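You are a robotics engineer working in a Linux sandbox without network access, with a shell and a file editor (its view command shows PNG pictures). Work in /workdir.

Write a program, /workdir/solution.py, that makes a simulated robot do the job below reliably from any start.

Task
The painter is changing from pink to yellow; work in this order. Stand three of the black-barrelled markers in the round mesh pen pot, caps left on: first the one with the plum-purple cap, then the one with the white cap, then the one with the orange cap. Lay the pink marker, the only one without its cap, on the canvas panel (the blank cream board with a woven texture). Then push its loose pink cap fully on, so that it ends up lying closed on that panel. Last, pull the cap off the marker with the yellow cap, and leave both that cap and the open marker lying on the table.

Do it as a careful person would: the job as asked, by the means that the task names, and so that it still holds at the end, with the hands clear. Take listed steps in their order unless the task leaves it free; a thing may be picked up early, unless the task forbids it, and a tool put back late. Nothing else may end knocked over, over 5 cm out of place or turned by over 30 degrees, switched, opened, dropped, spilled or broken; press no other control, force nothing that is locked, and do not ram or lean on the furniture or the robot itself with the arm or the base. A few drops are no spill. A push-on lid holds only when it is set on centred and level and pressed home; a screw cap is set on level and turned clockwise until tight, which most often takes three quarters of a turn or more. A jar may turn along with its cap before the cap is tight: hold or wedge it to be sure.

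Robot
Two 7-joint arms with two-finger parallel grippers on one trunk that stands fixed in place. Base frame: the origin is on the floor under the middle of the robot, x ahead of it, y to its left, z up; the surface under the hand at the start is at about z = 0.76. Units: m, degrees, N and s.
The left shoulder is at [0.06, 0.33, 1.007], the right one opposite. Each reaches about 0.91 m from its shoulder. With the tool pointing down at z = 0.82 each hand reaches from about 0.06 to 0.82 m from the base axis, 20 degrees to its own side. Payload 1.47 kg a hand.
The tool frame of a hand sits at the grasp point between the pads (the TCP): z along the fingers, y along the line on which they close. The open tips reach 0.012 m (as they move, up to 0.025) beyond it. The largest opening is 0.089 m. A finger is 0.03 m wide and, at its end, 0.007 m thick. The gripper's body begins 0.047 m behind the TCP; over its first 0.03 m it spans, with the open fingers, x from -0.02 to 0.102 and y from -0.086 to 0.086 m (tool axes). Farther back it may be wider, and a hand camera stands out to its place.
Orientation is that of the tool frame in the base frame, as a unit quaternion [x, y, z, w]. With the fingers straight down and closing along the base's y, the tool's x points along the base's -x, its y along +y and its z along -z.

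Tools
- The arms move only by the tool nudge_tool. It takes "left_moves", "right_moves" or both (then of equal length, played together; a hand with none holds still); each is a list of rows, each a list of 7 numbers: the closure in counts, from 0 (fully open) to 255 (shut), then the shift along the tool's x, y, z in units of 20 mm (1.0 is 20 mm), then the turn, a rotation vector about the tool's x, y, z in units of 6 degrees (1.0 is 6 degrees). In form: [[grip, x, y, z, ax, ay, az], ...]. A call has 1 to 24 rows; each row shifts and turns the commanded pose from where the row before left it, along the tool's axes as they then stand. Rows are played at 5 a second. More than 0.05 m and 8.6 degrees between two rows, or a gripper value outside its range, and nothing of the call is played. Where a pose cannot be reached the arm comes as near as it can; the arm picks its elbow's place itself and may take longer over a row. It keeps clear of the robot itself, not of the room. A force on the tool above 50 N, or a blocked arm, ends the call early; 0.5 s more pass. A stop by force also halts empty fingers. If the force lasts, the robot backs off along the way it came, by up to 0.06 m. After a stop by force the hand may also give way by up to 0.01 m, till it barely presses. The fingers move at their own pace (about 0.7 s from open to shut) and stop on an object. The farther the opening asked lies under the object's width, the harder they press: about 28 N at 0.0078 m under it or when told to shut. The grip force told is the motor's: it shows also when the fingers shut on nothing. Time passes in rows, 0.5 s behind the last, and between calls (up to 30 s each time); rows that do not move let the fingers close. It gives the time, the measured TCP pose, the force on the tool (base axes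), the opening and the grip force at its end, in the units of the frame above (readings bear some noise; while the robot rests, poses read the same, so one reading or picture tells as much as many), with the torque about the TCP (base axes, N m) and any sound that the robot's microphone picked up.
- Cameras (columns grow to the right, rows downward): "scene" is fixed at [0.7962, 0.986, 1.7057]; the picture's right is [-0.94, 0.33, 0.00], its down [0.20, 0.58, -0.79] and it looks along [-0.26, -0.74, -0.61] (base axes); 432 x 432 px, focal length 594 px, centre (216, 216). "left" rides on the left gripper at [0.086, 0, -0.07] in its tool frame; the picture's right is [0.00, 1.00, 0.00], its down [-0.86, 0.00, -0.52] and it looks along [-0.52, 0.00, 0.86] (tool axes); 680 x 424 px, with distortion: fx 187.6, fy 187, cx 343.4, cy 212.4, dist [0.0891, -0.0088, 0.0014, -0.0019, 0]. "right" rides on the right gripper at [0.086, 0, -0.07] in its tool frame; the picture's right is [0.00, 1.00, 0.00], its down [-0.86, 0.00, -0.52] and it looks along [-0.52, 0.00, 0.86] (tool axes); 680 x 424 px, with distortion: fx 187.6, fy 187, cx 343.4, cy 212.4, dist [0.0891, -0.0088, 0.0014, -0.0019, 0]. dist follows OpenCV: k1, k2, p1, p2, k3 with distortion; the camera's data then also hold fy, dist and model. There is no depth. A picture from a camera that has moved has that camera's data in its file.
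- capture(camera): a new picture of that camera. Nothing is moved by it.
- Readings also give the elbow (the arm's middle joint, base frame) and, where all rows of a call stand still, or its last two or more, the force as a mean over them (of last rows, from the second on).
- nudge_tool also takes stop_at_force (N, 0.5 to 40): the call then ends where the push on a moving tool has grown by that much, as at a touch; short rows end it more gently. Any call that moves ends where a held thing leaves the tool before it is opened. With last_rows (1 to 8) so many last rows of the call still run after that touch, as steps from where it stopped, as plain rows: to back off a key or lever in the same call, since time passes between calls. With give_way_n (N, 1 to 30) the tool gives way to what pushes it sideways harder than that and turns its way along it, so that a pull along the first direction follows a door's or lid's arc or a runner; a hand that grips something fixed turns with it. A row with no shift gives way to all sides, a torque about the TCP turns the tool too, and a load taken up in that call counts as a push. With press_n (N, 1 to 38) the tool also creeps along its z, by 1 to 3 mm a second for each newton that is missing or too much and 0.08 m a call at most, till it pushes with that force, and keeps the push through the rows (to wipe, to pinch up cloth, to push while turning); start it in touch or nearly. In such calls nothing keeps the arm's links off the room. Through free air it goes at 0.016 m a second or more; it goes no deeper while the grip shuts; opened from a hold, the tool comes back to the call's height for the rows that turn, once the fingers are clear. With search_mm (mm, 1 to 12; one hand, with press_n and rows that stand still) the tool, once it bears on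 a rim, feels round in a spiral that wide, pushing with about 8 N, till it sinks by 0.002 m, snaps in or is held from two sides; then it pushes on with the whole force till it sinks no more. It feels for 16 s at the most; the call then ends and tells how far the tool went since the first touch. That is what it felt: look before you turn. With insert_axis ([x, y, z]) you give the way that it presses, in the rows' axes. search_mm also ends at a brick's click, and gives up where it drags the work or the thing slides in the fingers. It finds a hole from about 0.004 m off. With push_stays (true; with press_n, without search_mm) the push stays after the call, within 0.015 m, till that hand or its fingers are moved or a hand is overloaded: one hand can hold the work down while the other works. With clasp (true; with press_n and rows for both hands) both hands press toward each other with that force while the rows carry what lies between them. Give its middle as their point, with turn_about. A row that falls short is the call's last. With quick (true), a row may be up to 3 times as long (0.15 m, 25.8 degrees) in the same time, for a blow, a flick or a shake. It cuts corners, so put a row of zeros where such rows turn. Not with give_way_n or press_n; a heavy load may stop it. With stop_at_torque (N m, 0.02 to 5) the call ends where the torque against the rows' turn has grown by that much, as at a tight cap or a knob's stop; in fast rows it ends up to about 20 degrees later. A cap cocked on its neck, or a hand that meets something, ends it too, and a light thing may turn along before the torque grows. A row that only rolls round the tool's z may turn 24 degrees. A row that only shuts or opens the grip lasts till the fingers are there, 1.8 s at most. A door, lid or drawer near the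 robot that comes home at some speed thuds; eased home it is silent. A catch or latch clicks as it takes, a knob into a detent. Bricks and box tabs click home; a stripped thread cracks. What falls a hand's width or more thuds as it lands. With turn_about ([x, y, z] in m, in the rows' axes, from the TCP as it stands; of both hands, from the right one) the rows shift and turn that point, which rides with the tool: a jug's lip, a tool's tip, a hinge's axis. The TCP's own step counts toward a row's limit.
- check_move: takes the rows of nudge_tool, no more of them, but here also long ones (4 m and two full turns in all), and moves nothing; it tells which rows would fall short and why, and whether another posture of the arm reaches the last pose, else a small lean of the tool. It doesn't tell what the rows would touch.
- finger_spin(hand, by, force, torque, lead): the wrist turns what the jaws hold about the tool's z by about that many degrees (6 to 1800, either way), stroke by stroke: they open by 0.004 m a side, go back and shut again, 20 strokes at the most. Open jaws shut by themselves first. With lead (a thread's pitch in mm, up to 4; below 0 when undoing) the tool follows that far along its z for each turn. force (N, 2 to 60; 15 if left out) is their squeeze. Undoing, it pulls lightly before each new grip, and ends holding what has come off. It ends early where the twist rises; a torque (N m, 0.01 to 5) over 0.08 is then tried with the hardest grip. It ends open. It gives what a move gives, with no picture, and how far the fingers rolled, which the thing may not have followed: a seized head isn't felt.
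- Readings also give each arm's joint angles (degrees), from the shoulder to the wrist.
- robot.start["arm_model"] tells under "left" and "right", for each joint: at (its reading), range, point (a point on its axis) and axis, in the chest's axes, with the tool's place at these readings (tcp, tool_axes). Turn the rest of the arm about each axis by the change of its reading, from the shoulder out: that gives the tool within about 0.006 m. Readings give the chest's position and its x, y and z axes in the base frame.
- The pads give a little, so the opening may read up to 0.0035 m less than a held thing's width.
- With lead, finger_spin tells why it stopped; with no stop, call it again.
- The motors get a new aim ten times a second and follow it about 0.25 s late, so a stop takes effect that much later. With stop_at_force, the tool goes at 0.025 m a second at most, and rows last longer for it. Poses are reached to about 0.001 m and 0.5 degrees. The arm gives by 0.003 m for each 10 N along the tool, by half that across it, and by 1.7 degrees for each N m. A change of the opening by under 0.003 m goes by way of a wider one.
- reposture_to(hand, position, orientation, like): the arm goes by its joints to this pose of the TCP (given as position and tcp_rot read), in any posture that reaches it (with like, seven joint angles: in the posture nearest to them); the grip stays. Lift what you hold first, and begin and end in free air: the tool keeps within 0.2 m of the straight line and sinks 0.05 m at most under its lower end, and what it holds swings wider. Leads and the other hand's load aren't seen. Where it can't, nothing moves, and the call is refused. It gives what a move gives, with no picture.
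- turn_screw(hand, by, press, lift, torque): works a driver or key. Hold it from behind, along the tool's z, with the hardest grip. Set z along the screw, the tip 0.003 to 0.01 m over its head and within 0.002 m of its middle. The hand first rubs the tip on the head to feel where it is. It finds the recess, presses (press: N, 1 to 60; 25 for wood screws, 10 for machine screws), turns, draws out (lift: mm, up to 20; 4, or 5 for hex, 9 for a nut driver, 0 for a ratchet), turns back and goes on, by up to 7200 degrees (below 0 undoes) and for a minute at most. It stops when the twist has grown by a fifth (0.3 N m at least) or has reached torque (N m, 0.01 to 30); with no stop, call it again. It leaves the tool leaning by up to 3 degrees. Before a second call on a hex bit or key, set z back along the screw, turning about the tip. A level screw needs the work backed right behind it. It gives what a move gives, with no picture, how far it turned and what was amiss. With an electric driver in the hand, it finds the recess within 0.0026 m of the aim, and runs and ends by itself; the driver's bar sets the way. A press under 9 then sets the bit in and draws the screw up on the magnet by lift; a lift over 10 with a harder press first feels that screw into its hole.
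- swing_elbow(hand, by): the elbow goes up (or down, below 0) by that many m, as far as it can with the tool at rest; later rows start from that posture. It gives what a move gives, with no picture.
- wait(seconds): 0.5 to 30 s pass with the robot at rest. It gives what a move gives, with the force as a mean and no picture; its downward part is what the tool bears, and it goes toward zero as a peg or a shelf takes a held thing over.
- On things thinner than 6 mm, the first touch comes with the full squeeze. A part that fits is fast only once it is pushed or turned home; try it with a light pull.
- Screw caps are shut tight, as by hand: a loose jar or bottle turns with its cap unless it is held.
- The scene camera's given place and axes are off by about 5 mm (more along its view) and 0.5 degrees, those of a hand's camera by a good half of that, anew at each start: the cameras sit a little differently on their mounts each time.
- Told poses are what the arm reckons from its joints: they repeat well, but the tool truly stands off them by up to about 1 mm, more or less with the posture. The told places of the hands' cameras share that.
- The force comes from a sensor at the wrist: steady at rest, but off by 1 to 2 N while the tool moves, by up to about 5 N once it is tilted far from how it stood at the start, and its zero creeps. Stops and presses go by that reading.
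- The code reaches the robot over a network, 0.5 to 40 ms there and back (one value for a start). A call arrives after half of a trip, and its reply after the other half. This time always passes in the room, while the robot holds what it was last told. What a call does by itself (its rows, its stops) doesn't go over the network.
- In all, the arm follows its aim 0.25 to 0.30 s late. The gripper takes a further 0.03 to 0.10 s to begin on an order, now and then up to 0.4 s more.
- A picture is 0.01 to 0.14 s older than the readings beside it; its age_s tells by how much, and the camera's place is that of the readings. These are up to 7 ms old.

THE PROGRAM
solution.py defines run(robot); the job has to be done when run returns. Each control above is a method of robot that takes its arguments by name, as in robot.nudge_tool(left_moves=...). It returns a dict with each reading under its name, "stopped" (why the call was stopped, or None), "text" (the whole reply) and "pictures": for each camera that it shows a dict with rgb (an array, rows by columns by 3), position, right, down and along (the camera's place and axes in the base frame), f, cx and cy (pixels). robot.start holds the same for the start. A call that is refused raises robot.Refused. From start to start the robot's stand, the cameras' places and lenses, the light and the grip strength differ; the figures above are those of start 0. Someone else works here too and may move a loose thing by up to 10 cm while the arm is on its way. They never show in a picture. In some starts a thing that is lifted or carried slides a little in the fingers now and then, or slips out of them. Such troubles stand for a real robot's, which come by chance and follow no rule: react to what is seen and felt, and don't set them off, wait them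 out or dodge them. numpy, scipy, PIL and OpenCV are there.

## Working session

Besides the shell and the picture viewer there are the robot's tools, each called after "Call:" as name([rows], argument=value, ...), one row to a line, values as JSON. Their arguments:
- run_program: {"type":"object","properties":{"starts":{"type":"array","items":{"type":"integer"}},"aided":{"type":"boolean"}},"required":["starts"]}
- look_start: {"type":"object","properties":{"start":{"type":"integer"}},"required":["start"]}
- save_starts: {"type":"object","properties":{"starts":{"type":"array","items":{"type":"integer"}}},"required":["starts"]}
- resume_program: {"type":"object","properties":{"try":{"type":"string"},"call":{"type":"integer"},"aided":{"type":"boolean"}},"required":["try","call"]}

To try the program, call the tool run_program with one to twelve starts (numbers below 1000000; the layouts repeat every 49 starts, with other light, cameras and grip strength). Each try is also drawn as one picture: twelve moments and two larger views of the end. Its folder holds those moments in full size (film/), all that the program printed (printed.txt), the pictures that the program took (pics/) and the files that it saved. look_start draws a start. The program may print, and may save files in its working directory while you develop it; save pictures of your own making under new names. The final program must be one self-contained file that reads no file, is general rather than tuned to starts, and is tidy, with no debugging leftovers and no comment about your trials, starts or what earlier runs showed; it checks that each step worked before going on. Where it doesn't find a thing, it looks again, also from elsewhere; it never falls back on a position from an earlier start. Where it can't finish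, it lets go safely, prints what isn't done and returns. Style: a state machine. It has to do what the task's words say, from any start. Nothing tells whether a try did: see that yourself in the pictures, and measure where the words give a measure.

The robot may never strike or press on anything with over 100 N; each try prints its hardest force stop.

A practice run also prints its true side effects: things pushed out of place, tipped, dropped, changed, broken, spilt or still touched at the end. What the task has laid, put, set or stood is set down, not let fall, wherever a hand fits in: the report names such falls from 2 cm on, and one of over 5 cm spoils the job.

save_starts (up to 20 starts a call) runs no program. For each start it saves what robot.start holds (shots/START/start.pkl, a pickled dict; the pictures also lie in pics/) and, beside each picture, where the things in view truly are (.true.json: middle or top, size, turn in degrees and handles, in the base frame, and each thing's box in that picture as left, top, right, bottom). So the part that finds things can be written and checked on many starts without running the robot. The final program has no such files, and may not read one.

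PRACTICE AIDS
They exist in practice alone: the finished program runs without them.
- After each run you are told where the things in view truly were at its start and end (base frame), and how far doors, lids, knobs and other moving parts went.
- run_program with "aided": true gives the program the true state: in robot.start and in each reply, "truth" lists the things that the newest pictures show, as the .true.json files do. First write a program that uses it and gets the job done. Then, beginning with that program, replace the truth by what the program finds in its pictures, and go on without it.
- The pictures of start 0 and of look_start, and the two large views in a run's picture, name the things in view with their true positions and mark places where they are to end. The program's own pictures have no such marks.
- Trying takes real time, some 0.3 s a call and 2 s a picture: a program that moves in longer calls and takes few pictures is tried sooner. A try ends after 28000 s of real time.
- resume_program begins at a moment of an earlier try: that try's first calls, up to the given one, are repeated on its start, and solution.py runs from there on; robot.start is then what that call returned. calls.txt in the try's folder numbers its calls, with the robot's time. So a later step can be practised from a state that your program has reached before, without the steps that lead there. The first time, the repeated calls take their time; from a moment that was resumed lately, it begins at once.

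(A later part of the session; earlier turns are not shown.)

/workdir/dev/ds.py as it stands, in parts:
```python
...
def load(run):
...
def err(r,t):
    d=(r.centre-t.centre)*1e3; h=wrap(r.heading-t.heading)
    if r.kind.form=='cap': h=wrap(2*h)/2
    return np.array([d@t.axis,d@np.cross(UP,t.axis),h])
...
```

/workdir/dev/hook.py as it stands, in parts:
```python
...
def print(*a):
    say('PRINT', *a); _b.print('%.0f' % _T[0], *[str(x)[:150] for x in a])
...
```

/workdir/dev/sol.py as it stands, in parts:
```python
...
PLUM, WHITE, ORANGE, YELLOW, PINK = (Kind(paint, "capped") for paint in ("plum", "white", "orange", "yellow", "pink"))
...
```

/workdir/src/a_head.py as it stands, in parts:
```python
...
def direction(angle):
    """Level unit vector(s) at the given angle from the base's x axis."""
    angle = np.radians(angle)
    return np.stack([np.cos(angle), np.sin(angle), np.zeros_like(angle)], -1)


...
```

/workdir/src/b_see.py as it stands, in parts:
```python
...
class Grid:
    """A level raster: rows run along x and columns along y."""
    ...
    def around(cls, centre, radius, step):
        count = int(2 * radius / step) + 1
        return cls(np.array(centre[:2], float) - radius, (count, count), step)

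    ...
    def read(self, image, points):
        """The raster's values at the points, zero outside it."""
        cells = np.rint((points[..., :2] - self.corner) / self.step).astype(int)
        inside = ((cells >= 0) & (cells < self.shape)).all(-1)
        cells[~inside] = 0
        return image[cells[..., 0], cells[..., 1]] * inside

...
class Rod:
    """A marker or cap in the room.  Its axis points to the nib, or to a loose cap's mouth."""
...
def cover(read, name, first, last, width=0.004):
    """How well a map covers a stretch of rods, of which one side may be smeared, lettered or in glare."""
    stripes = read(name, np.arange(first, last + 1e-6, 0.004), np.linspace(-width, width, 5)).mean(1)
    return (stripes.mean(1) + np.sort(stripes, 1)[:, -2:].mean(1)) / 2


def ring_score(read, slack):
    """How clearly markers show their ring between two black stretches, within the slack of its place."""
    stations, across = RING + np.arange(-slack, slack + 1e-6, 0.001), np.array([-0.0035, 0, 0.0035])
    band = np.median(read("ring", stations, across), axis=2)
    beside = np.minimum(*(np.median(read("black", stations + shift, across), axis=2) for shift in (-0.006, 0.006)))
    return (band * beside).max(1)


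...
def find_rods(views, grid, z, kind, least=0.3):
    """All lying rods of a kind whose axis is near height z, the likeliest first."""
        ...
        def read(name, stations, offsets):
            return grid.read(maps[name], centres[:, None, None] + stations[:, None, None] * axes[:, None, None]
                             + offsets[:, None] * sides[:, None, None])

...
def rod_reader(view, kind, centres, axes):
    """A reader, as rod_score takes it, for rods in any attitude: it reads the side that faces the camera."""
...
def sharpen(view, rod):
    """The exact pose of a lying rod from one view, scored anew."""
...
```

View /tmp/m.png

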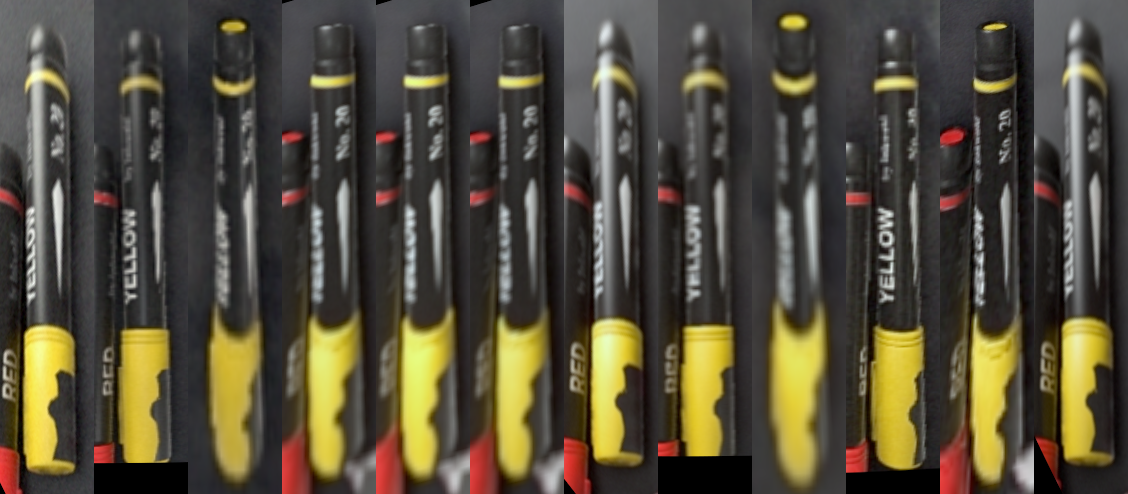

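Call:
run_program(starts=[101,102,103,104,105,106,107,108])

```text
start 101: the program ran to its end; ended at 577 s after 281 calls; force stops 0; side effects: none; picture: runs/013_start101/film.png
truly, at the start (base frame, m): plum paint marker middle [0.594, 0.112, 0.767], turned -125.0 degrees; pen pot middle [0.43, -0.1, 0.809], turned -90.0 degrees; white paint marker middle [0.608, 0.099, 0.768], turned -155.0 degrees; orange paint marker middle [0.698, -0.144, 0.767], turned -123.0 degrees; pink paint marker middle [0.656, -0.039, 0.766], turned -110.0 degrees; small canvas panel middle [0.38, 0.15, 0.762], turned -90.0 degrees; yellow paint marker middle [0.693, -0.094, 0.767], turned -123.0 degrees; painting table top [0.67, 0.05, 0.76], turned -90.0 degrees; plum marker cap middle [0.613, 0.157, 0.769], turned -126.0 degrees; paper test strip middle [0.612, -0.131, 0.761], its own corners [[0.599, -0.052, 0.76], [0.604, -0.21, 0.76], [0.626, -0.21, 0.76], [0.62, -0.052, 0.76]], 100% lying open; white marker cap middle [0.625, 0.144, 0.769], turned -155.0 degrees; daisy sketch card middle [0.54, -0.335, 0.762], its own corners [[0.491, -0.294, 0.76], [0.484, -0.367, 0.76], [0.589, -0.376, 0.76], [0.595, -0.303, 0.76]], 100% lying open; stained backing sheet middle [0.626, 0.08, 0.76], its own corners [[0.516, 0.185, 0.76], [0.494, 0.005, 0.761], [0.737, -0.025, 0.761], [0.759, 0.155, 0.76]], 100% lying open; pink marker cap middle [0.628, 0.011, 0.768], turned 147.0 degrees; dark blue marker cap middle [0.642, 0.228, 0.767], turned -37.0 degrees; flower painting middle [0.668, 0.084, 0.762], its own corners [[0.589, 0.142, 0.761], [0.589, 0.026, 0.761], [0.748, 0.026, 0.763], [0.747, 0.141, 0.766]], 100% lying open
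truly, at the end (base frame, m): plum paint marker middle [0.416, -0.108, 0.824], turned -21.0 degrees; pen pot middle [0.43, -0.1, 0.809], turned -90.0 degrees; white paint marker middle [0.427, -0.117, 0.824], turned 31.0 degrees; orange paint marker middle [0.412, -0.093, 0.824], turned 48.0 degrees; pink paint marker middle [0.38, 0.141, 0.771], turned -164.0 degrees; small canvas panel middle [0.38, 0.15, 0.762], turned -90.0 degrees; yellow paint marker middle [0.361, -0.4, 0.766], turned -91.0 degrees; painting table top [0.67, 0.05, 0.76], turned -90.0 degrees; yellow marker cap middle [0.363, -0.299, 0.767], turned -2.0 degrees; title card middle [0.525, -0.525, 0.762], its own corners [[0.485, -0.463, 0.76], [0.489, -0.59, 0.76], [0.565, -0.587, 0.76], [0.561, -0.46, 0.76]], 100% lying open; eraser middle [0.55, -0.42, 0.766], turned -164.0 degrees; blank watercolour card middle [0.55, 0.385, 0.761], its own corners [[0.495, 0.418, 0.76], [0.5, 0.344, 0.76], [0.605, 0.352, 0.76], [0.6, 0.425, 0.76]], 100% lying open; daisy sketch card middle [0.54, -0.335, 0.762], its own corners [[0.491, -0.294, 0.76], [0.484, -0.367, 0.76], [0.589, -0.376, 0.76], [0.595, -0.303, 0.76]], 100% lying open; drawing pencil middle [0.64, -0.48, 0.764], turned -78.0 degrees; pink marker cap middle [0.38, 0.19, 0.772], turned -87.0 degrees; white marker cap middle [0.412, -0.127, 0.869], turned 31.0 degrees
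577 The job is done.

start 102: the program ran to its end; ended at 647 s after 309 calls; force stops 0; side effects: none; picture: runs/013_start102/film.png
truly, at the start (base frame, m): plum paint marker middle [0.644, 0.162, 0.767], turned -125.0 degrees; pen pot middle [0.48, -0.05, 0.809], turned -90.0 degrees; white paint marker middle [0.658, 0.149, 0.768], turned -155.0 degrees; orange paint marker middle [0.748, -0.094, 0.767], turned -123.0 degrees; pink paint marker middle [0.706, 0.011, 0.766], turned -110.0 degrees; small canvas panel middle [0.43, 0.2, 0.762], turned -90.0 degrees; yellow paint marker middle [0.743, -0.044, 0.767], turned -123.0 degrees; painting table top [0.72, 0.1, 0.76], turned -90.0 degrees; daisy sketch card middle [0.59, -0.285, 0.762], its own corners [[0.541, -0.244, 0.76], [0.534, -0.317, 0.76], [0.639, -0.326, 0.76], [0.645, -0.253, 0.76]], 100% lying open; plum marker cap middle [0.663, 0.207, 0.769], turned -126.0 degrees; white marker cap middle [0.675, 0.194, 0.769], turned -155.0 degrees; blank watercolour card middle [0.6, 0.435, 0.761], its own corners [[0.545, 0.468, 0.76], [0.55, 0.394, 0.76], [0.655, 0.402, 0.76], [0.65, 0.475, 0.76]], 100% lying open; paper test strip middle [0.662, -0.081, 0.761], its own corners [[0.649, -0.002, 0.76], [0.654, -0.16, 0.76], [0.676, -0.16, 0.76], [0.67, -0.002, 0.76]], 100% lying open; dark blue marker cap middle [0.692, 0.278, 0.767], turned -37.0 degrees
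truly, at the end (base frame, m): plum paint marker middle [0.472, -0.063, 0.824], turned 30.0 degrees; pen pot middle [0.48, -0.05, 0.809], turned -90.0 degrees; white paint marker middle [0.487, -0.065, 0.823], turned 93.0 degrees; orange paint marker middle [0.468, -0.052, 0.825], turned 90.0 degrees; pink paint marker middle [0.433, 0.197, 0.771], turned -36.0 degrees; small canvas panel middle [0.43, 0.2, 0.762], turned -90.0 degrees; yellow paint marker middle [0.442, -0.361, 0.766], turned -76.0 degrees; painting table top [0.72, 0.1, 0.76], turned -90.0 degrees; title card middle [0.575, -0.475, 0.762], its own corners [[0.535, -0.413, 0.76], [0.539, -0.54, 0.76], [0.615, -0.537, 0.76], [0.611, -0.41, 0.76]], 100% lying open; yellow marker cap middle [0.417, -0.263, 0.767], turned 13.0 degrees; pink marker cap middle [0.433, 0.246, 0.772], turned -93.0 degrees; blank watercolour card middle [0.6, 0.435, 0.761], its own corners [[0.545, 0.468, 0.76], [0.55, 0.394, 0.76], [0.655, 0.402, 0.76], [0.65, 0.475, 0.76]], 100% lying open; eraser middle [0.6, -0.37, 0.766], turned -164.0 degrees; ink pad middle [0.61, -0.625, 0.768], turned -90.0 degrees; daisy sketch card middle [0.59, -0.285, 0.762], its own corners [[0.541, -0.244, 0.76], [0.534, -0.317, 0.76], [0.639, -0.326, 0.76], [0.645, -0.253, 0.76]], 100% lying open; drawing pencil middle [0.69, -0.43, 0.764], turned -78.0 degrees
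647 The job is done.

start 103: the program ran to its end; ended at 555 s after 274 calls; force stops 0; side effects: none; picture: runs/013_start103/film.png
truly, at the start (base frame, m): plum paint marker middle [0.644, 0.113, 0.767], turned -125.0 degrees; pen pot middle [0.48, -0.1, 0.809], turned -90.0 degrees; white paint marker middle [0.658, 0.099, 0.768], turned -155.0 degrees; orange paint marker middle [0.748, -0.144, 0.767], turned -123.0 degrees; pink paint marker middle [0.706, -0.039, 0.766], turned -110.0 degrees; small canvas panel middle [0.43, 0.15, 0.762], turned -90.0 degrees; yellow paint marker middle [0.743, -0.094, 0.767], turned -123.0 degrees; painting table top [0.72, 0.05, 0.76], turned -90.0 degrees
truly, at the end (base frame, m): plum paint marker middle [0.471, -0.115, 0.824], turned 20.0 degrees; pen pot middle [0.48, -0.1, 0.809], turned -90.0 degrees; white paint marker middle [0.485, -0.115, 0.823], turned 81.0 degrees; orange paint marker middle [0.46, -0.105, 0.825], turned 82.0 degrees; pink paint marker middle [0.431, 0.147, 0.771], turned -169.0 degrees; small canvas panel middle [0.43, 0.15, 0.762], turned -90.0 degrees; yellow paint marker middle [0.402, -0.381, 0.766], turned -92.0 degrees; painting table top [0.72, 0.05, 0.76], turned -90.0 degrees; yellow marker cap middle [0.404, -0.279, 0.767], turned -3.0 degrees; title card middle [0.575, -0.525, 0.762], its own corners [[0.535, -0.463, 0.76], [0.539, -0.59, 0.76], [0.615, -0.587, 0.76], [0.611, -0.46, 0.76]], 100% lying open; eraser middle [0.6, -0.42, 0.766], turned -164.0 degrees; blank watercolour card middle [0.6, 0.385, 0.761], its own corners [[0.545, 0.418, 0.76], [0.55, 0.345, 0.76], [0.655, 0.352, 0.76], [0.65, 0.426, 0.76]], 100% lying open; daisy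 sketch card middle [0.59, -0.335, 0.762], its own corners [[0.541, -0.294, 0.76], [0.534, -0.367, 0.76], [0.639, -0.376, 0.76], [0.645, -0.303, 0.76]], 100% lying open; pink marker cap middle [0.431, 0.195, 0.772], turned -87.0 degrees; plum marker cap middle [0.464, -0.128, 0.87], turned 20.0 degrees; white marker cap middle [0.478, -0.132, 0.868], turned 81.0 degrees
227 Setback (stand the white marker in the pot): the capped white marker is not seen standing in the pot
555 The job is done.

start 104: the program ran to its end; ended at 574 s after 281 calls; force stops 0; side effects: none; picture: runs/013_start104/film.png
truly, at the start (base frame, m): plum paint marker middle [0.594, 0.162, 0.767], turned -125.0 degrees; pen pot middle [0.43, -0.05, 0.809], turned -90.0 degrees; white paint marker middle [0.608, 0.149, 0.768], turned -155.0 degrees; orange paint marker middle [0.698, -0.094, 0.767], turned -123.0 degrees; pink paint marker middle [0.656, 0.011, 0.766], turned -110.0 degrees; small canvas panel middle [0.38, 0.2, 0.762], turned -90.0 degrees; yellow paint marker middle [0.693, -0.044, 0.767], turned -123.0 degrees; painting table top [0.67, 0.1, 0.76], turned -90.0 degrees; daisy sketch card middle [0.54, -0.285, 0.762], its own corners [[0.491, -0.244, 0.76], [0.484, -0.317, 0.76], [0.589, -0.326, 0.76], [0.595, -0.253, 0.76]], 100% lying open; paper test strip middle [0.612, -0.081, 0.761], its own corners [[0.599, -0.002, 0.76], [0.604, -0.16, 0.76], [0.626, -0.16, 0.76], [0.62, -0.002, 0.76]], 100% lying open; eraser middle [0.55, -0.37, 0.766], turned -164.0 degrees; plum marker cap middle [0.613, 0.207, 0.769], turned -126.0 degrees; white marker cap middle [0.625, 0.194, 0.769], turned -155.0 degrees
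truly, at the end (base frame, m): plum paint marker middle [0.421, -0.06, 0.823], turned 14.0 degrees; pen pot middle [0.43, -0.05, 0.809], turned -90.0 degrees; white paint marker middle [0.434, -0.065, 0.823], turned 78.0 degrees; orange paint marker middle [0.41, -0.052, 0.824], turned 74.0 degrees; pink paint marker middle [0.379, 0.192, 0.771], turned -169.0 degrees; small canvas panel middle [0.38, 0.2, 0.762], turned -90.0 degrees; yellow paint marker middle [0.421, -0.361, 0.766], turned -91.0 degrees; painting table top [0.67, 0.1, 0.76], turned -90.0 degrees; title card middle [0.525, -0.475, 0.762], its own corners [[0.485, -0.413, 0.76], [0.489, -0.54, 0.76], [0.565, -0.537, 0.76], [0.561, -0.41, 0.76]], 100% lying open; blank watercolour card middle [0.55, 0.435, 0.761], its own corners [[0.495, 0.468, 0.76], [0.5, 0.394, 0.76], [0.605, 0.402, 0.76], [0.6, 0.475, 0.76]], 100% lying open; eraser middle [0.55, -0.37, 0.766], turned -164.0 degrees; yellow marker cap middle [0.423, -0.261, 0.767], turned -2.0 degrees; pink marker cap middle [0.379, 0.24, 0.772], turned -87.0 degrees; ink pad middle [0.56, -0.625, 0.768], turned -90.0 degrees; daisy sketch card middle [0.54, -0.285, 0.762], its own corners [[0.491, -0.244, 0.76], [0.484, -0.317, 0.76], [0.589, -0.326, 0.76], [0.595, -0.253, 0.76]], 100% lying open; drawing pencil middle [0.64, -0.43, 0.764], turned -78.0 degrees
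574 The job is done.

start 105: the program ran to its end; ended at 572 s after 273 calls; force stops 0; side effects: none; picture: runs/013_start105/film.png
truly, at the start (base frame, m): plum paint marker middle [0.594, 0.112, 0.767], turned -125.0 degrees; pen pot middle [0.43, -0.1, 0.809], turned -90.0 degrees; white paint marker middle [0.608, 0.099, 0.768], turned -155.0 degrees; orange paint marker middle [0.698, -0.144, 0.767], turned -123.0 degrees; pink paint marker middle [0.656, -0.039, 0.766], turned -110.0 degrees; small canvas panel middle [0.38, 0.15, 0.762], turned -90.0 degrees; yellow paint marker middle [0.693, -0.094, 0.767], turned -123.0 degrees; painting table top [0.67, 0.05, 0.76], turned -90.0 degrees; paper test strip middle [0.612, -0.131, 0.761], its own corners [[0.599, -0.052, 0.76], [0.604, -0.21, 0.76], [0.626, -0.21, 0.76], [0.62, -0.052, 0.76]], 100% lying open; daisy sketch card middle [0.54, -0.335, 0.762], its own corners [[0.491, -0.294, 0.76], [0.484, -0.367, 0.76], [0.589, -0.376, 0.76], [0.595, -0.303, 0.76]], 100% lying open; pink marker cap middle [0.628, 0.011, 0.768], turned 147.0 degrees
truly, at the end (base frame, m): plum paint marker middle [0.419, -0.111, 0.824], turned -12.0 degrees; pen pot middle [0.43, -0.1, 0.809], turned -90.0 degrees; white paint marker middle [0.432, -0.116, 0.823], turned 50.0 degrees; orange paint marker middle [0.412, -0.098, 0.824], turned 51.0 degrees; pink paint marker middle [0.38, 0.148, 0.771], turned -172.0 degrees; small canvas panel middle [0.38, 0.15, 0.762], turned -90.0 degrees; yellow paint marker middle [0.36, -0.401, 0.766], turned -91.0 degrees; painting table top [0.67, 0.05, 0.76], turned -90.0 degrees; yellow marker cap middle [0.362, -0.301, 0.767], turned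 -2.0 degrees; title card middle [0.525, -0.525, 0.762], its own corners [[0.485, -0.463, 0.76], [0.489, -0.59, 0.76], [0.565, -0.587, 0.76], [0.561, -0.46, 0.76]], 100% lying open; eraser middle [0.55, -0.42, 0.766], turned -164.0 degrees; blank watercolour card middle [0.55, 0.385, 0.761], its own corners [[0.495, 0.418, 0.76], [0.5, 0.344, 0.76], [0.605, 0.352, 0.76], [0.6, 0.425, 0.76]], 100% lying open; daisy sketch card middle [0.54, -0.335, 0.762], its own corners [[0.491, -0.294, 0.76], [0.484, -0.367, 0.76], [0.589, -0.376, 0.76], [0.595, -0.303, 0.76]], 100% lying open; pink marker cap middle [0.38, 0.196, 0.772], turned -89.0 degrees; drawing pencil middle [0.64, -0.48, 0.764], turned -78.0 degrees; white marker cap middle [0.421, -0.13, 0.868], turned 50.0 degrees
572 The job is done.

start 106: the program ran to its end; ended at 595 s after 280 calls; force stops 0; side effects: none; picture: runs/013_start106/film.png
truly, at the start (base frame, m): plum paint marker middle [0.644, 0.162, 0.767], turned -125.0 degrees; pen pot middle [0.48, -0.05, 0.809], turned -90.0 degrees; white paint marker middle [0.658, 0.149, 0.768], turned -155.0 degrees; orange paint marker middle [0.748, -0.094, 0.767], turned -123.0 degrees; pink paint marker middle [0.706, 0.011, 0.766], turned -110.0 degrees; small canvas panel middle [0.43, 0.2, 0.762], turned -90.0 degrees; yellow paint marker middle [0.743, -0.044, 0.767], turned -123.0 degrees; painting table top [0.72, 0.1, 0.76], turned -90.0 degrees; plum marker cap middle [0.663, 0.207, 0.769], turned -126.0 degrees; white marker cap middle [0.675, 0.194, 0.769], turned -155.0 degrees; blank watercolour card middle [0.6, 0.435, 0.761], its own corners [[0.545, 0.468, 0.76], [0.55, 0.394, 0.76], [0.655, 0.402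, 0.76], [0.65, 0.475, 0.76]], 100% lying open; dark blue marker cap middle [0.692, 0.278, 0.767], turned -37.0 degrees; daisy sketch card middle [0.59, -0.285, 0.762], its own corners [[0.541, -0.244, 0.76], [0.534, -0.317, 0.76], [0.639, -0.326, 0.76], [0.645, -0.253, 0.76]], 100% lying open; stained backing sheet middle [0.676, 0.13, 0.76], its own corners [[0.566, 0.235, 0.76], [0.544, 0.055, 0.761], [0.787, 0.025, 0.761], [0.809, 0.205, 0.76]], 100% lying open
truly, at the end (base frame, m): plum paint marker middle [0.476, -0.065, 0.824], turned 58.0 degrees; pen pot middle [0.48, -0.05, 0.809], turned -90.0 degrees; white paint marker middle [0.489, -0.053, 0.82], turned 105.0 degrees; orange paint marker middle [0.463, -0.06, 0.824], turned 94.0 degrees; pink paint marker middle [0.43, 0.192, 0.771], turned -165.0 degrees; small canvas panel middle [0.43, 0.2, 0.762], turned -90.0 degrees; yellow paint marker middle [0.442, -0.362, 0.766], turned -92.0 degrees; painting table top [0.72, 0.1, 0.76], turned -90.0 degrees; title card middle [0.575, -0.475, 0.762], its own corners [[0.535, -0.413, 0.76], [0.539, -0.54, 0.76], [0.615, -0.537, 0.76], [0.611, -0.41, 0.76]], 100% lying open; yellow marker cap middle [0.445, -0.262, 0.767], turned -3.0 degrees; pink marker cap middle [0.43, 0.24, 0.772], turned -87.0 degrees; blank watercolour card middle [0.6, 0.435, 0.761], its own corners [[0.545, 0.468, 0.76], [0.55, 0.394, 0.76], [0.655, 0.402, 0.76], [0.65, 0.475, 0.76]], 100% lying open; eraser middle [0.6, -0.37, 0.766], turned -164.0 degrees; ink pad middle [0.61, -0.625, 0.768], turned -90.0 degrees; daisy sketch card middle [0.59, -0.285, 0.762], its own corners [[0.541, -0.244, 0.76], [0.534, -0.317, 0.76], [0.639, -0.326, 0.76], [0.645, -0.253, 0.76]], 100%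 lying open; drawing pencil middle [0.69, -0.43, 0.764], turned -78.0 degrees
594 The job is done.

start 107: the program ran to its end; ended at 1944 s after 893 calls; force stops 0; side effects: none; picture: runs/013_start107/film.png
truly, at the start (base frame, m): plum paint marker middle [0.644, 0.112, 0.767], turned -125.0 degrees; pen pot middle [0.48, -0.1, 0.809], turned -90.0 degrees; white paint marker middle [0.658, 0.099, 0.768], turned -155.0 degrees; orange paint marker middle [0.748, -0.144, 0.767], turned -123.0 degrees; pink paint marker middle [0.706, -0.039, 0.766], turned -110.0 degrees; small canvas panel middle [0.43, 0.15, 0.762], turned -90.0 degrees; yellow paint marker middle [0.743, -0.094, 0.767], turned -123.0 degrees; painting table top [0.72, 0.05, 0.76], turned -90.0 degrees; daisy sketch card middle [0.59, -0.335, 0.762], its own corners [[0.541, -0.294, 0.76], [0.534, -0.367, 0.76], [0.639, -0.376, 0.76], [0.645, -0.303, 0.76]], 100% lying open; paper test strip middle [0.662, -0.131, 0.761], its own corners [[0.649, -0.052, 0.76], [0.654, -0.21, 0.76], [0.676, -0.21, 0.76], [0.67, -0.052, 0.76]], 100% lying open; eraser middle [0.6, -0.42, 0.766], turned -164.0 degrees; plum marker cap middle [0.663, 0.157, 0.769], turned -126.0 degrees
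truly, at the end (base frame, m): plum paint marker middle [0.471, -0.114, 0.824], turned 14.0 degrees; pen pot middle [0.48, -0.1, 0.809], turned -90.0 degrees; white paint marker middle [0.486, -0.117, 0.823], turned 73.0 degrees; orange paint marker middle [0.461, -0.104, 0.824], turned 73.0 degrees; pink paint marker middle [0.431, 0.146, 0.771], turned -62.0 degrees; small canvas panel middle [0.43, 0.15, 0.762], turned -90.0 degrees; yellow paint marker middle [0.419, -0.341, 0.766], turned 104.0 degrees; painting table top [0.72, 0.05, 0.76], turned -90.0 degrees; yellow marker cap middle [0.445, -0.437, 0.767], turned -167.0 degrees; title card middle [0.575, -0.525, 0.762], its own corners [[0.535, -0.463, 0.76], [0.539, -0.59, 0.76], [0.615, -0.587, 0.76], [0.611, -0.46, 0.76]], 100% lying open; eraser middle [0.6, -0.42, 0.766], turned -164.0 degrees; blank watercolour card middle [0.6, 0.385, 0.761], its own corners [[0.545, 0.418, 0.76], [0.55, 0.344, 0.76], [0.655, 0.352, 0.76], [0.65, 0.425, 0.76]], 100% lying open; daisy sketch card middle [0.59, -0.335, 0.762], its own corners [[0.541, -0.294, 0.76], [0.534, -0.367, 0.76], [0.639, -0.376, 0.76], [0.645, -0.303, 0.76]], 100% lying open; pink marker cap middle [0.431, 0.195, 0.772], turned -92.0 degrees; plum marker cap middle [0.464, -0.129, 0.869], turned 14.0 degrees; white marker cap middle [0.477, -0.132, 0.868], turned 73.0 degrees
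738 Setback (pull the yellow cap off): no grasp on the capped yellow marker was borne out
950 Setback (pull the yellow cap off): no grasp on the capped yellow marker was borne out
1162 Setback (pull the yellow cap off): no grasp on the capped yellow marker was borne out
1376 Setback (pull the yellow cap off): no grasp on the capped yellow marker was borne out
1587 Setback (pull the yellow cap off): no grasp on the capped yellow marker was borne out
1799 Setback (pull the yellow cap off): no grasp on the capped yellow marker was borne out
1944 The job is done.

start 108: the program ran to its end; ended at 630 s after 333 calls; force stops 0; side effects: none; picture: runs/013_start108/film.png
truly, at the start (base frame, m): plum paint marker middle [0.594, 0.162, 0.767], turned -125.0 degrees; pen pot middle [0.43, -0.05, 0.809], turned -90.0 degrees; white paint marker middle [0.608, 0.149, 0.768], turned -155.0 degrees; orange paint marker middle [0.698, -0.094, 0.767], turned -123.0 degrees; pink paint marker middle [0.656, 0.011, 0.766], turned -110.0 degrees; small canvas panel middle [0.38, 0.2, 0.762], turned -90.0 degrees; yellow paint marker middle [0.693, -0.044, 0.767], turned -123.0 degrees; painting table top [0.67, 0.1, 0.76], turned -90.0 degrees; daisy sketch card middle [0.54, -0.285, 0.762], its own corners [[0.491, -0.244, 0.76], [0.484, -0.317, 0.76], [0.589, -0.326, 0.76], [0.595, -0.253, 0.76]], 100% lying open
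truly, at the end (base frame, m): plum paint marker middle [0.423, -0.062, 0.823], turned 17.0 degrees; pen pot middle [0.43, -0.05, 0.809], turned -90.0 degrees; white paint marker middle [0.437, -0.065, 0.823], turned 90.0 degrees; orange paint marker middle [0.412, -0.053, 0.824], turned 78.0 degrees; pink paint marker middle [0.385, 0.197, 0.771], turned -36.0 degrees; small canvas panel middle [0.38, 0.198, 0.762], turned -90.0 degrees; yellow paint marker middle [0.401, -0.362, 0.766], turned -106.0 degrees; painting table top [0.67, 0.1, 0.76], turned -90.0 degrees; title card middle [0.525, -0.475, 0.762], its own corners [[0.485, -0.413, 0.76], [0.489, -0.54, 0.76], [0.565, -0.537, 0.76], [0.561, -0.41, 0.76]], 100% lying open; blank watercolour card middle [0.55, 0.435, 0.761], its own corners [[0.495, 0.468, 0.76], [0.5, 0.394, 0.76], [0.605, 0.402, 0.76], [0.6, 0.475, 0.76]], 100% lying open; eraser middle [0.55, -0.37, 0.766], turned -164.0 degrees; yellow marker cap middle [0.428, -0.266, 0.767], turned -17.0 degrees; pink marker cap middle [0.385, 0.245, 0.772], turned -93.0 degrees; ink pad middle [0.56, -0.625, 0.768], turned -90.0 degrees; daisy sketch card middle [0.54, -0.285, 0.762], its own corners [[0.491, -0.244, 0.76], [0.484, -0.317, 0.76], [0.589, -0.326, 0.76], [0.595, -0.253, 0.76]], 100% lying open; drawing pencil middle [0.64, -0.43, 0.764], turned -78.0 degrees
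301 Setback (stand the orange marker in the pot): the left arm fell short
630 The job is done.
```

```bash
cd /workdir/runs/013_start107; cut -c1-220 log.txt | awk '$1>440 && $1<620'; echo ...; cut -c1-220 log.txt | awk '$1>1790'
```

```text
 456.5    feel left 4 False [[431.2, 218.9, 797.9] y-89 l-13] left [-0.4, -0.9, 0.6] [-0.5, -0.4, -0.6]
 460.9       >> 207 heard: snap
 460.9    feel left 10 False [[431.6, 188.9, 796.7] y-89 l-13] left [-0.6, -2.9, 0.6] [-0.4, 7.6, -0.4]
 460.9 > leave_pink
 460.9 > let_go
 463.1    set_fingers left 0.0190 -> 0.0195
 466.1 > set_down_here right
 468.5    feel right 1.5 True [[431.9, 124.5, 793.8] y-270 l-16] left [-0.1, 1.2, -4.6] [0.0, 0.0, 0.0]
 469.5    set_fingers right 0.0171 -> 0.0172
 479.0    reposture right [[380.4, -457.8, 1014.9] y18 l0] [23, -33, -36, 133, -20, 76, 159] [-26, -26, 4, 134, 2, 72, 139] 0.0005
 483.3    reposture left [[432.2, 75.2, 945.9] y-90 l10] [-9, 4, 48, 117, -11, 68, 134] [36, 2, 2, 117, -9, 67, 132] 0.0009
 483.3    pic 221 left
 483.3    find_panel -> ([0.43, 0.15, 0.7637], 90.0000, 0.8513)
 483.3    find -> <capped pink marker [431.7, 145.7, 770.2] h90.7 e0.0 s0.98>
 483.3 > fetch_yellow
 492.9    pic 225 right
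 492.9    find -> <capped yellow marker [743.3, -97.1, 766.2] h56.5 e0.0 s0.82>
 492.9    rooms [0.0255, 0.0255] [0.04, 0.0075]
 492.9 > close_on <capped yellow marker [743.3, -97.1, 766.2] h56.5 e0.0 s0.82> G(right -52 -10) view
 498.8    feel right 2.5 False [[712.1, -143.4, 788.9] y57 l-10] left [-0.5, 0.2, -0.4] [0.1, 0.1, 0.1]
 499.9    set_fingers right 0.0000 -> 0.0121
 501.9 > put_down right <capped yellow marker [420.0, -340.0, 766.2] h-75.0 e0.0 s1.00>
 513.1    reposture right [[405.4, -285.6, 939.6] y-75 l-10] [-25, -28, 35, 144, 7, 58, -101] [29, -23, -15, 144, -18, 60, -80] 0.0007
 516.9 > set_down_here right
 520.5    feel right 1.5 True [[405.9, -285.9, 789.3] y-75 l-10] left [-0.2, -0.2, -5.4] [-0.2, 0.2, 0.4]
 521.5    set_fingers right 0.0171 -> 0.0172
 524.5 > uncap_yellow
 534.0    pic 243 left
 534.0    find -> None
 534.0 > look_for capped yellow marker
 543.0    pic 247 right
 543.0    find -> <capped yellow marker [419.1, -343.1, 766.2] h-76.2 e0.0 s0.89>
 552.2    pic 251 left
 552.2    find -> None
 552.2 > look_for capped yellow marker
 562.1    reposture right [[409.2, -415.5, 945.7] y-98 l10] [21, -24, -37, 140, -5, 61, -93] [-23, -18, 3, 139, 12, 62, -107] 0.0007
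 562.1    pic 256 right
 562.1    find -> <capped yellow marker [419.2, -343.6, 766.2] h-76.2 e0.0 s0.97>
 571.4    pic 260 left
 571.4    find -> None
 571.4 > look_for capped yellow marker
 579.7    pic 264 right
 579.7    find -> <capped yellow marker [419.0, -343.8, 766.2] h-76.2 e0.0 s0.92>
 588.9    pic 268 left
 588.9    find -> None
 588.9 > look_for capped yellow marker
 597.1    pic 272 right
 597.1    find -> <capped yellow marker [419.3, -343.5, 766.2] h-76.2 e0.0 s0.96>
 606.3    pic 276 left
 606.3    find -> None
 606.3 > look_for capped yellow marker
 614.5    pic 280 right
 614.5    find -> <capped yellow marker [419.1, -343.2, 766.2] h-76.2 e0.0 s0.84>
...
1790.5    pic 817 left
1790.5    find -> None
1790.5 > look_for capped yellow marker
1798.8    pic 821 right
1798.8    find -> <capped yellow marker [419.3, -343.6, 766.2] h-76.1 e0.0 s0.87>
1798.8 PRINT Setback (pull the yellow cap off): no grasp on the capped yellow marker was borne out
1798.8 > let_go
1800.7 > uncap_yellow
1809.3    pic 826 left
1809.3    find -> None
1809.3 > look_for capped yellow marker
1817.6    pic 830 right
1817.6    find -> <capped yellow marker [419.1, -343.1, 766.2] h-76.2 e0.0 s0.92>
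1826.8    pic 834 left
1826.8    find -> None
1826.8 > look_for capped yellow marker
1835.1    pic 838 right
1835.1    find -> <capped yellow marker [419.4, -343.5, 766.2] h-76.6 e0.0 s0.75>
1844.2    pic 842 left
1844.2    find -> None
1844.2 > look_for capped yellow marker
1852.5    pic 846 right
1852.5    find -> <capped yellow marker [419.3, -343.4, 766.2] h-76.3 e0.0 s0.90>
1861.6    pic 850 left
1861.6    find -> None
1861.6 > look_for capped yellow marker
1869.9    pic 854 right
1869.9    find -> <capped yellow marker [419.1, -343.2, 766.2] h-76.3 e0.0 s0.95>
1879.0    pic 858 left
1879.0    find -> <capped yellow marker [420.0, -343.4, 766.2] h-76.2 e0.0 s0.34>
1879.0    rooms [0.0255, 0.0255] [0.04, 0.04]
1879.0 > close_on <capped yellow marker [420.0, -343.4, 766.2] h-76.2 e0.0 s0.34> G(left -20 -15) view
1884.3    feel left 2.5 False [[415.0, -323.4, 789.5] y-76 l-15] left [0.0, 0.5, -0.2] [-1.1, -0.6, -0.6]
1885.5    set_fingers left 0.0000 -> 0.0121
1898.0    feel right 3 False [[434.6, -398.5, 790.9] y-256 l-13] left [-0.5, 0.9, 0.9] [-0.2, 0.0, -0.7]
1899.2    set_fingers right 0.0000 -> 0.0152
1902.8       >> 868 heard: pop
1902.8 > leave_yellow
1902.8 > let_go
1903.8 > set_down_here left
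1906.4    feel left 1.5 True [[414.9, -322.5, 789.8] y-76 l-16] left [0.4, -0.1, -5.7] [-1.3, -0.5, -0.5]
1908.0    set_fingers left 0.0171 -> 0.0172
1911.0 > set_down_here right
1913.8    feel right 1.5 True [[447.7, -449.0, 788.0] y-256 l-14] left [-0.0, -0.5, -6.0] [-0.1, 0.0, -0.4]
1915.0    set_fingers right 0.0202 -> 0.0203
1918.0 > look_for open yellow marker
1929.1    reposture right [[401.9, -272.2, 945.9] y-256 l10] [-30, -31, 42, 143, 12, 60, 77] [26, -23, -10, 143, -16, 61, 101] 0.0004
1929.1    pic 884 right
1929.1    find -> <open yellow marker [419.6, -343.5, 765.7] h-76.0 e0.0 s1.00>
1929.1 > look_for yellow cap
1931.5    pic 886 right
1931.5    find -> <yellow cap [443.5, -438.3, 766.7] h102.8 e0.0 s0.95>
1931.5 > inspect
1936.2    pic 888 right
1936.2    find_panel -> ([0.432, 0.148, 0.7637], 90.0000, 0.9586)
1936.2    find -> <capped pink marker [432.7, 144.4, 770.2] h90.7 e0.0 s0.99>
1939.5    pic 890 right
1940.7    pic 892 right
1940.7    find_pot -> ([0.481, -0.102, 0.7597], 0.6454)
1940.7    fit_standing -> <capped plum marker [470.8, -119.5, 823.0] h-119.7 e71.5 s0.86>
1940.7    fit_standing -> <capped white marker [486.3, -117.8, 823.4] h-123.7 e72.6 s0.90>
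1940.7    fit_standing -> <capped orange marker [468.9, -109.2, 821.1] h-143.1 e66.5 s0.80>
1944.1 PRINT The job is done.
```

```bash
cd /workdir/runs; cut -c1-240 013_start108/log.txt | awk '$1>255 && $1<350'; echo; grep -hE "fit_standing|fit_held" 013_start10*/log.txt | sed -E 's/ +/ /g' | awk '{print $2,$5,$NF}' | sort | awk '{k=$1" "$2; a[k]=a[k]" "$3} END{for(k in a)print k,a[k]}' | sed 's/s0/0/g; s/>//g'
```

```text
 255.2 > set_down_here right
 258.9    feel right 1.5 True [[426.5, -344.8, 786.5] y-60 l0] left [-0.9, 0.1, -4.6] [0.0, -0.2, 0.2]
 260.1    set_fingers right 0.0170 -> 0.0168
 275.4    pic 131 left
 275.4    find -> <capped orange marker [403.2, -300.0, 767.0] h119.4 e0.0 s0.96>
 275.4    rooms [0.0245, 0.0245] [0.04, 0.04]
 275.4 > close_on <capped orange marker [403.2, -300.0, 767.0] h119.4 e0.0 s0.96> G(left 55 45) view
 280.7    feel left 2.5 False [[373.0, -245.4, 789.6] y-241 l45] left [-0.4, -0.3, 0.7] [0.8, -0.8, 0.4]
 281.8    set_fingers left 0.0000 -> 0.0156
 283.8 > lower_into_pot left
 286.0 REFUSED reposture_to it found no way there; nothing moved
 287.0       >> 138 left hand out of reach, approached as far as the arm can: row 1
 288.8       >> 139 left hand out of reach, approached as far as the arm can: row 6 (row 6: joint 7 at its end (1 is at the shoulder); short by 0.004 m and 3.0 degrees)
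 289.6       >> 140 left hand out of reach, approached as far as the arm can: row 1
 290.4       >> 141 left hand out of reach, approached as far as the arm can: row 1 (row 1: joint 7 at its end (1 is at the shoulder); short by 0.003 m and 3.0 degrees)
 290.4 REFUSED reposture_to it found no way there; nothing moved
 290.4 REFUSED reposture_to it found no way there; nothing moved
 290.4 REFUSED reposture_to it found no way there; nothing moved
 290.4 REFUSED reposture_to it found no way there; nothing moved
 290.4 REFUSED reposture_to it found no way there; nothing moved
 290.4 REFUSED reposture_to it found no way there; nothing moved
 290.4 REFUSED reposture_to it found no way there; nothing moved
 290.4 REFUSED reposture_to it found no way there; nothing moved
 290.4 REFUSED reposture_to it found no way there; nothing moved
 290.4 REFUSED reposture_to it found no way there; nothing moved
 291.2       >> 152 left hand out of reach, approached as far as the arm can: row 1 (row 1: joint 7 at its end (1 is at the shoulder); short by 0.017 m and 0.0 degrees)
 292.1       >> 153 left hand out of reach, approached as far as the arm can: row 1
 292.8       >> 154 left hand out of reach, approached as far as the arm can: row 1 (row 1: joint 7 at its end (1 is at the shoulder); short by 0.014 m and 1.0 degrees)
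 293.5       >> 155 left hand out of reach, approached as far as the arm can: row 1 (row 1: joint 7 at its end (1 is at the shoulder); short by 0.026 m and 0.0 degrees)
 294.4       >> 156 left hand out of reach, approached as far as the arm can: row 1
 295.2       >> 157 left hand out of reach, approached as far as the arm can: row 1 (row 1: joint 7 at its end (1 is at the shoulder); short by 0.025 m and 0.0 degrees)
 296.7 REFUSED reposture_to it found no way there; nothing moved
 298.0       >> 160 left hand out of reach, approached as far as the arm can: row 1
 299.1       >> 161 left hand out of reach, approached as far as the arm can: row 3 (row 3: joint 6, 7 at its end (1 is at the shoulder); short by 0.005 m and 6.0 degrees)
 300.0       >> 162 left hand out of reach, approached as far as the arm can: row 1
 300.9       >> 163 left hand out of reach, approached as far as the arm can: row 2 (row 2: joint 6, 7 at its end (1 is at the shoulder); short by 0.005 m and 6.0 degrees)
 300.9 PRINT Setback (stand the orange marker in the pot): the left arm fell short
 300.9 > let_go
 301.9 > put_down left <capped orange marker [400.0, -300.0, 767.0] h120.0 e0.0 s1.00>
 303.6 REFUSED reposture_to it found no way there; nothing moved
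 304.4       >> 167 left hand out of reach, approached as far as the arm can: row 1
 307.0 REFUSED reposture_to it found no way there; nothing moved
 312.3 > set_down_here left
 315.5    feel left 1.5 True [[369.4, -246.9, 790.6] y-240 l45] left [-0.4, -0.4, -6.0] [1.0, -1.1, 0.2]
 316.7    set_fingers left 0.0202 -> 0.0204
 319.6 > pot_marker capped orange marker
 327.3    reposture left [[394.3, 34.2, 977.2] y-240 l10] [88, 30, -70, 96, -143, -68, 130] [42, -12, -2, 130, 4, 52, -22] 0.0008
 327.3    pic 180 left
 328.6    pic 182 left
 328.6    find_pot -> ([0.4315, -0.049, 0.7605], 0.7065)
 328.6    fit_standing -> <capped orange marker [413.2, -68.5, 826.1] h-162.9 e80.4 s0.00>
 328.6    potting_yaw 250.0000 -> (250.0000, (left, right))
 332.8    pic 185 left
 332.8    find -> <capped orange marker [402.4, -299.7, 767.0] h118.7 e0.0 s0.97>
 332.8    rooms [0.0245, 0.0245] [0.04, 0.04]
 332.8 > close_on <capped orange marker [402.4, -299.7, 767.0] h118.7 e0.0 s0.97> G(left 55 45) view
 338.1    feel left 2.5 False [[372.6, -244.8, 790.6] y-241 l45] left [-0.1, -0.3, -0.3] [0.9, -0.8, 0.1]
 339.2    set_fingers left 0.0000 -> 0.0156
 341.2 > lower_into_pot left
 348.3    pic 192 left
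 348.3    fit_held -> <capped orange marker [408.8, -71.8, 959.2] h-109.9 e78.0 s0.74>
 348.3    find_pot -> ([0.4315, -0.048, 0.7605], 0.5772)

fit_standing white  0.32 0.35 0.49 0.51 0.53 0.53 0.55 0.61 0.67 0.68 0.75 0.75 0.85 0.87 0.89 0.90 0.91
fit_standing orange  0.00 0.65 0.65 0.74 0.78 0.79 0.79 0.79 0.80 0.80 0.83 0.84 0.85 0.87 0.88 0.89 0.90
fit_standing plum  0.14 0.50 0.57 0.57 0.58 0.59 0.60 0.61 0.64 0.69 0.73 0.75 0.76 0.78 0.80 0.86
fit_held white  0.40 0.59 0.61 0.67 0.67 0.70 0.79 0.83
fit_held plum  0.53 0.58 0.60 0.64 0.66 0.69 0.71 0.74
fit_held orange  0.74 0.77 0.80 0.80 0.90 0.93 0.94 0.97
```

```bash
cd /workdir/runs; for s in 101 102 103 104 105 106 108; do echo == $s; grep -E "None|REFUSED|> survey|out of reach|roll_aside|heard|bright" 013_start$s/log.txt | grep -v potting_yaw | cut -c1-130 | head -14; done; cd ../dev; cat > t23.py <<'EOF'
from ds import *
V=load('013_start107'); tiles=[]
for v in V:
    if v.n not in (243,251,260,858,247): continue
    t=Rod(YELLOW,np.array([.4195,-.343,.7662]),direction(-76.2))
    r=sharpen(v,t); read=rod_reader(v,YELLOW,t.centre[None],t.axis[None])
    steps = np.diff(read("shade", np.arange(-0.04, 0.025, 0.004), np.arange(-0.009, 0.0091, 0.002)), axis=2)
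    low, high = np.percentile(steps, (30, 70), axis=1)
    print(v.n,err(r,t),'%.2f'%r.score,'ring',ring_score(read,.003),'barrel',[cover(read,'black',*p) for p in ((-0.058, -0.052), (-0.038, -0.006), (-0.004, 0.022))],'streak',(low.clip(0) - high.clip(None, 0)).sum(1),cover(read,'paint',.031,.047,.005),cover(read,'paint',.048,.064,.005),[(err(x,t),round(x.score,2)) for x in find_rods([v],Grid.around(t.centre,.19,.001),.767,YELLOW,.05)[:2]])
    if v.n in (243,247): tiles.append((v.rgb.clip(0,1)**.8*255).astype(np.uint8)[...,::-1][:,140:540])
cv2.imwrite('/tmp/m.png',cv2.resize(np.hstack(tiles),None,fx=1.5,fy=1.5))
EOF
python3 t23.py
```

```text
== 101
 101.8 > roll_aside <capped plum marker [592.2, 112.3, 766.0] h66.5 e0.0 s0.99> G(left 0 0)
 159.7 REFUSED reposture_to it found no way there; nothing moved
 161.2       >> 73 left hand out of reach, approached as far as the arm can: row 1
 367.8    end_brightness -> 0.55680734
 376.4    end_brightness -> 0.2338267
 444.3       >> 210 heard: snap
 538.0       >> 256 heard: pop
== 102
  74.2    find -> None
 103.6 > roll_aside <capped plum marker [645.7, 163.5, 766.5] h66.6 e0.0 s0.98> G(left 0 0)
 378.3    end_brightness -> 0.61127067
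 433.6       >> 204 heard: snap
 454.4 > survey
 607.4       >> 283 heard: pop
 643.4    find -> None
== 103
 100.5 > roll_aside <capped plum marker [644.3, 113.9, 766.9] h66.2 e0.0 s0.96> G(left 0 0)
 368.9    end_brightness -> 0.4698927
 436.9       >> 208 heard: snap
 516.1       >> 249 heard: pop
== 104
 101.0 > roll_aside <capped plum marker [592.2, 161.0, 766.4] h66.2 e0.0 s0.99> G(left 0 0)
 373.8    end_brightness -> 0.25361526
 382.4    end_brightness -> 0.5380992
 438.2       >> 210 heard: snap
 532.0       >> 256 heard: pop
== 105
 100.5 > roll_aside <capped plum marker [593.8, 114.2, 766.8] h66.5 e0.0 s0.96> G(left 0 0)
 361.0    end_brightness -> 0.5449116
 369.6    end_brightness -> 0.27719468
 436.9       >> 203 heard: snap
 532.7       >> 248 heard: pop
== 106
 112.9 > roll_aside <capped plum marker [643.1, 162.7, 767.2] h66.5 e0.0 s0.98> G(left 0 0)
 396.9    end_brightness -> 0.66473573
 453.5       >> 208 heard: snap
 551.9       >> 255 heard: pop
== 108
 101.0 > roll_aside <capped plum marker [595.4, 163.9, 767.0] h66.3 e0.0 s0.96> G(left 0 0)
 286.0 REFUSED reposture_to it found no way there; nothing moved
 287.0       >> 138 left hand out of reach, approached as far as the arm can: row 1
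 288.8       >> 139 left hand out of reach, approached as far as the arm can: row 6 (row 6: joint 7 at its end (1 is at the should
 289.6       >> 140 left hand out of reach, approached as far as the arm can: row 1
 290.4       >> 141 left hand out of reach, approached as far as the arm can: row 1 (row 1: joint 7 at its end (1 is at the should
 290.4 REFUSED reposture_to it found no way there; nothing moved
 290.4 REFUSED reposture_to it found no way there; nothing moved
 290.4 REFUSED reposture_to it found no way there; nothing moved
 290.4 REFUSED reposture_to it found no way there; nothing moved
 290.4 REFUSED reposture_to it found no way there; nothing moved
 290.4 REFUSED reposture_to it found no way there; nothing moved
 290.4 REFUSED reposture_to it found no way there; nothing moved
 290.4 REFUSED reposture_to it found no way there; nothing moved
243 [ 0.25 -0.01  0.23] 0.26 ring [0.97] barrel [array([0.93], dtype=float32), array([0.81], dtype=float32), array([0.39], dtype=float32)] streak [1.29] [0.88] [0.79] [(array([1.56, 0.71, 0.2 ]), 0.31)]
247 [ 0.   -0.39 -0.11] 0.78 ring [1.] barrel [array([1.], dtype=float32), array([0.91], dtype=float32), array([0.85], dtype=float32)] streak [0.88] [0.97] [0.89] [(array([ 0.57, -1.58,  2.2 ]), 0.83)]
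251 [0.25 0.38 0.34] 0.16 ring [0.96] barrel [array([0.93], dtype=float32), array([0.8], dtype=float32), array([0.34], dtype=float32)] streak [1.23] [0.87] [0.8] [(array([ 1.29, -1.86, -1.8 ]), 0.23)]
260 [ 0.    0.01 -0.11] 0.25 ring [0.98] barrel [array([0.93], dtype=float32), array([0.83], dtype=float32), array([0.4], dtype=float32)] streak [1.04] [0.9] [0.78] [(array([1.28, 1.33, 2.2 ]), 0.39)]
858 [ 0.5  0.5 -0. ] 0.34 ring [0.97] barrel [array([0.94], dtype=float32), array([0.83], dtype=float32), array([0.48], dtype=float32)] streak [1.07] [0.91] [0.77] [(array([1.79, 1.68, 0.2 ]), 0.43)]
```

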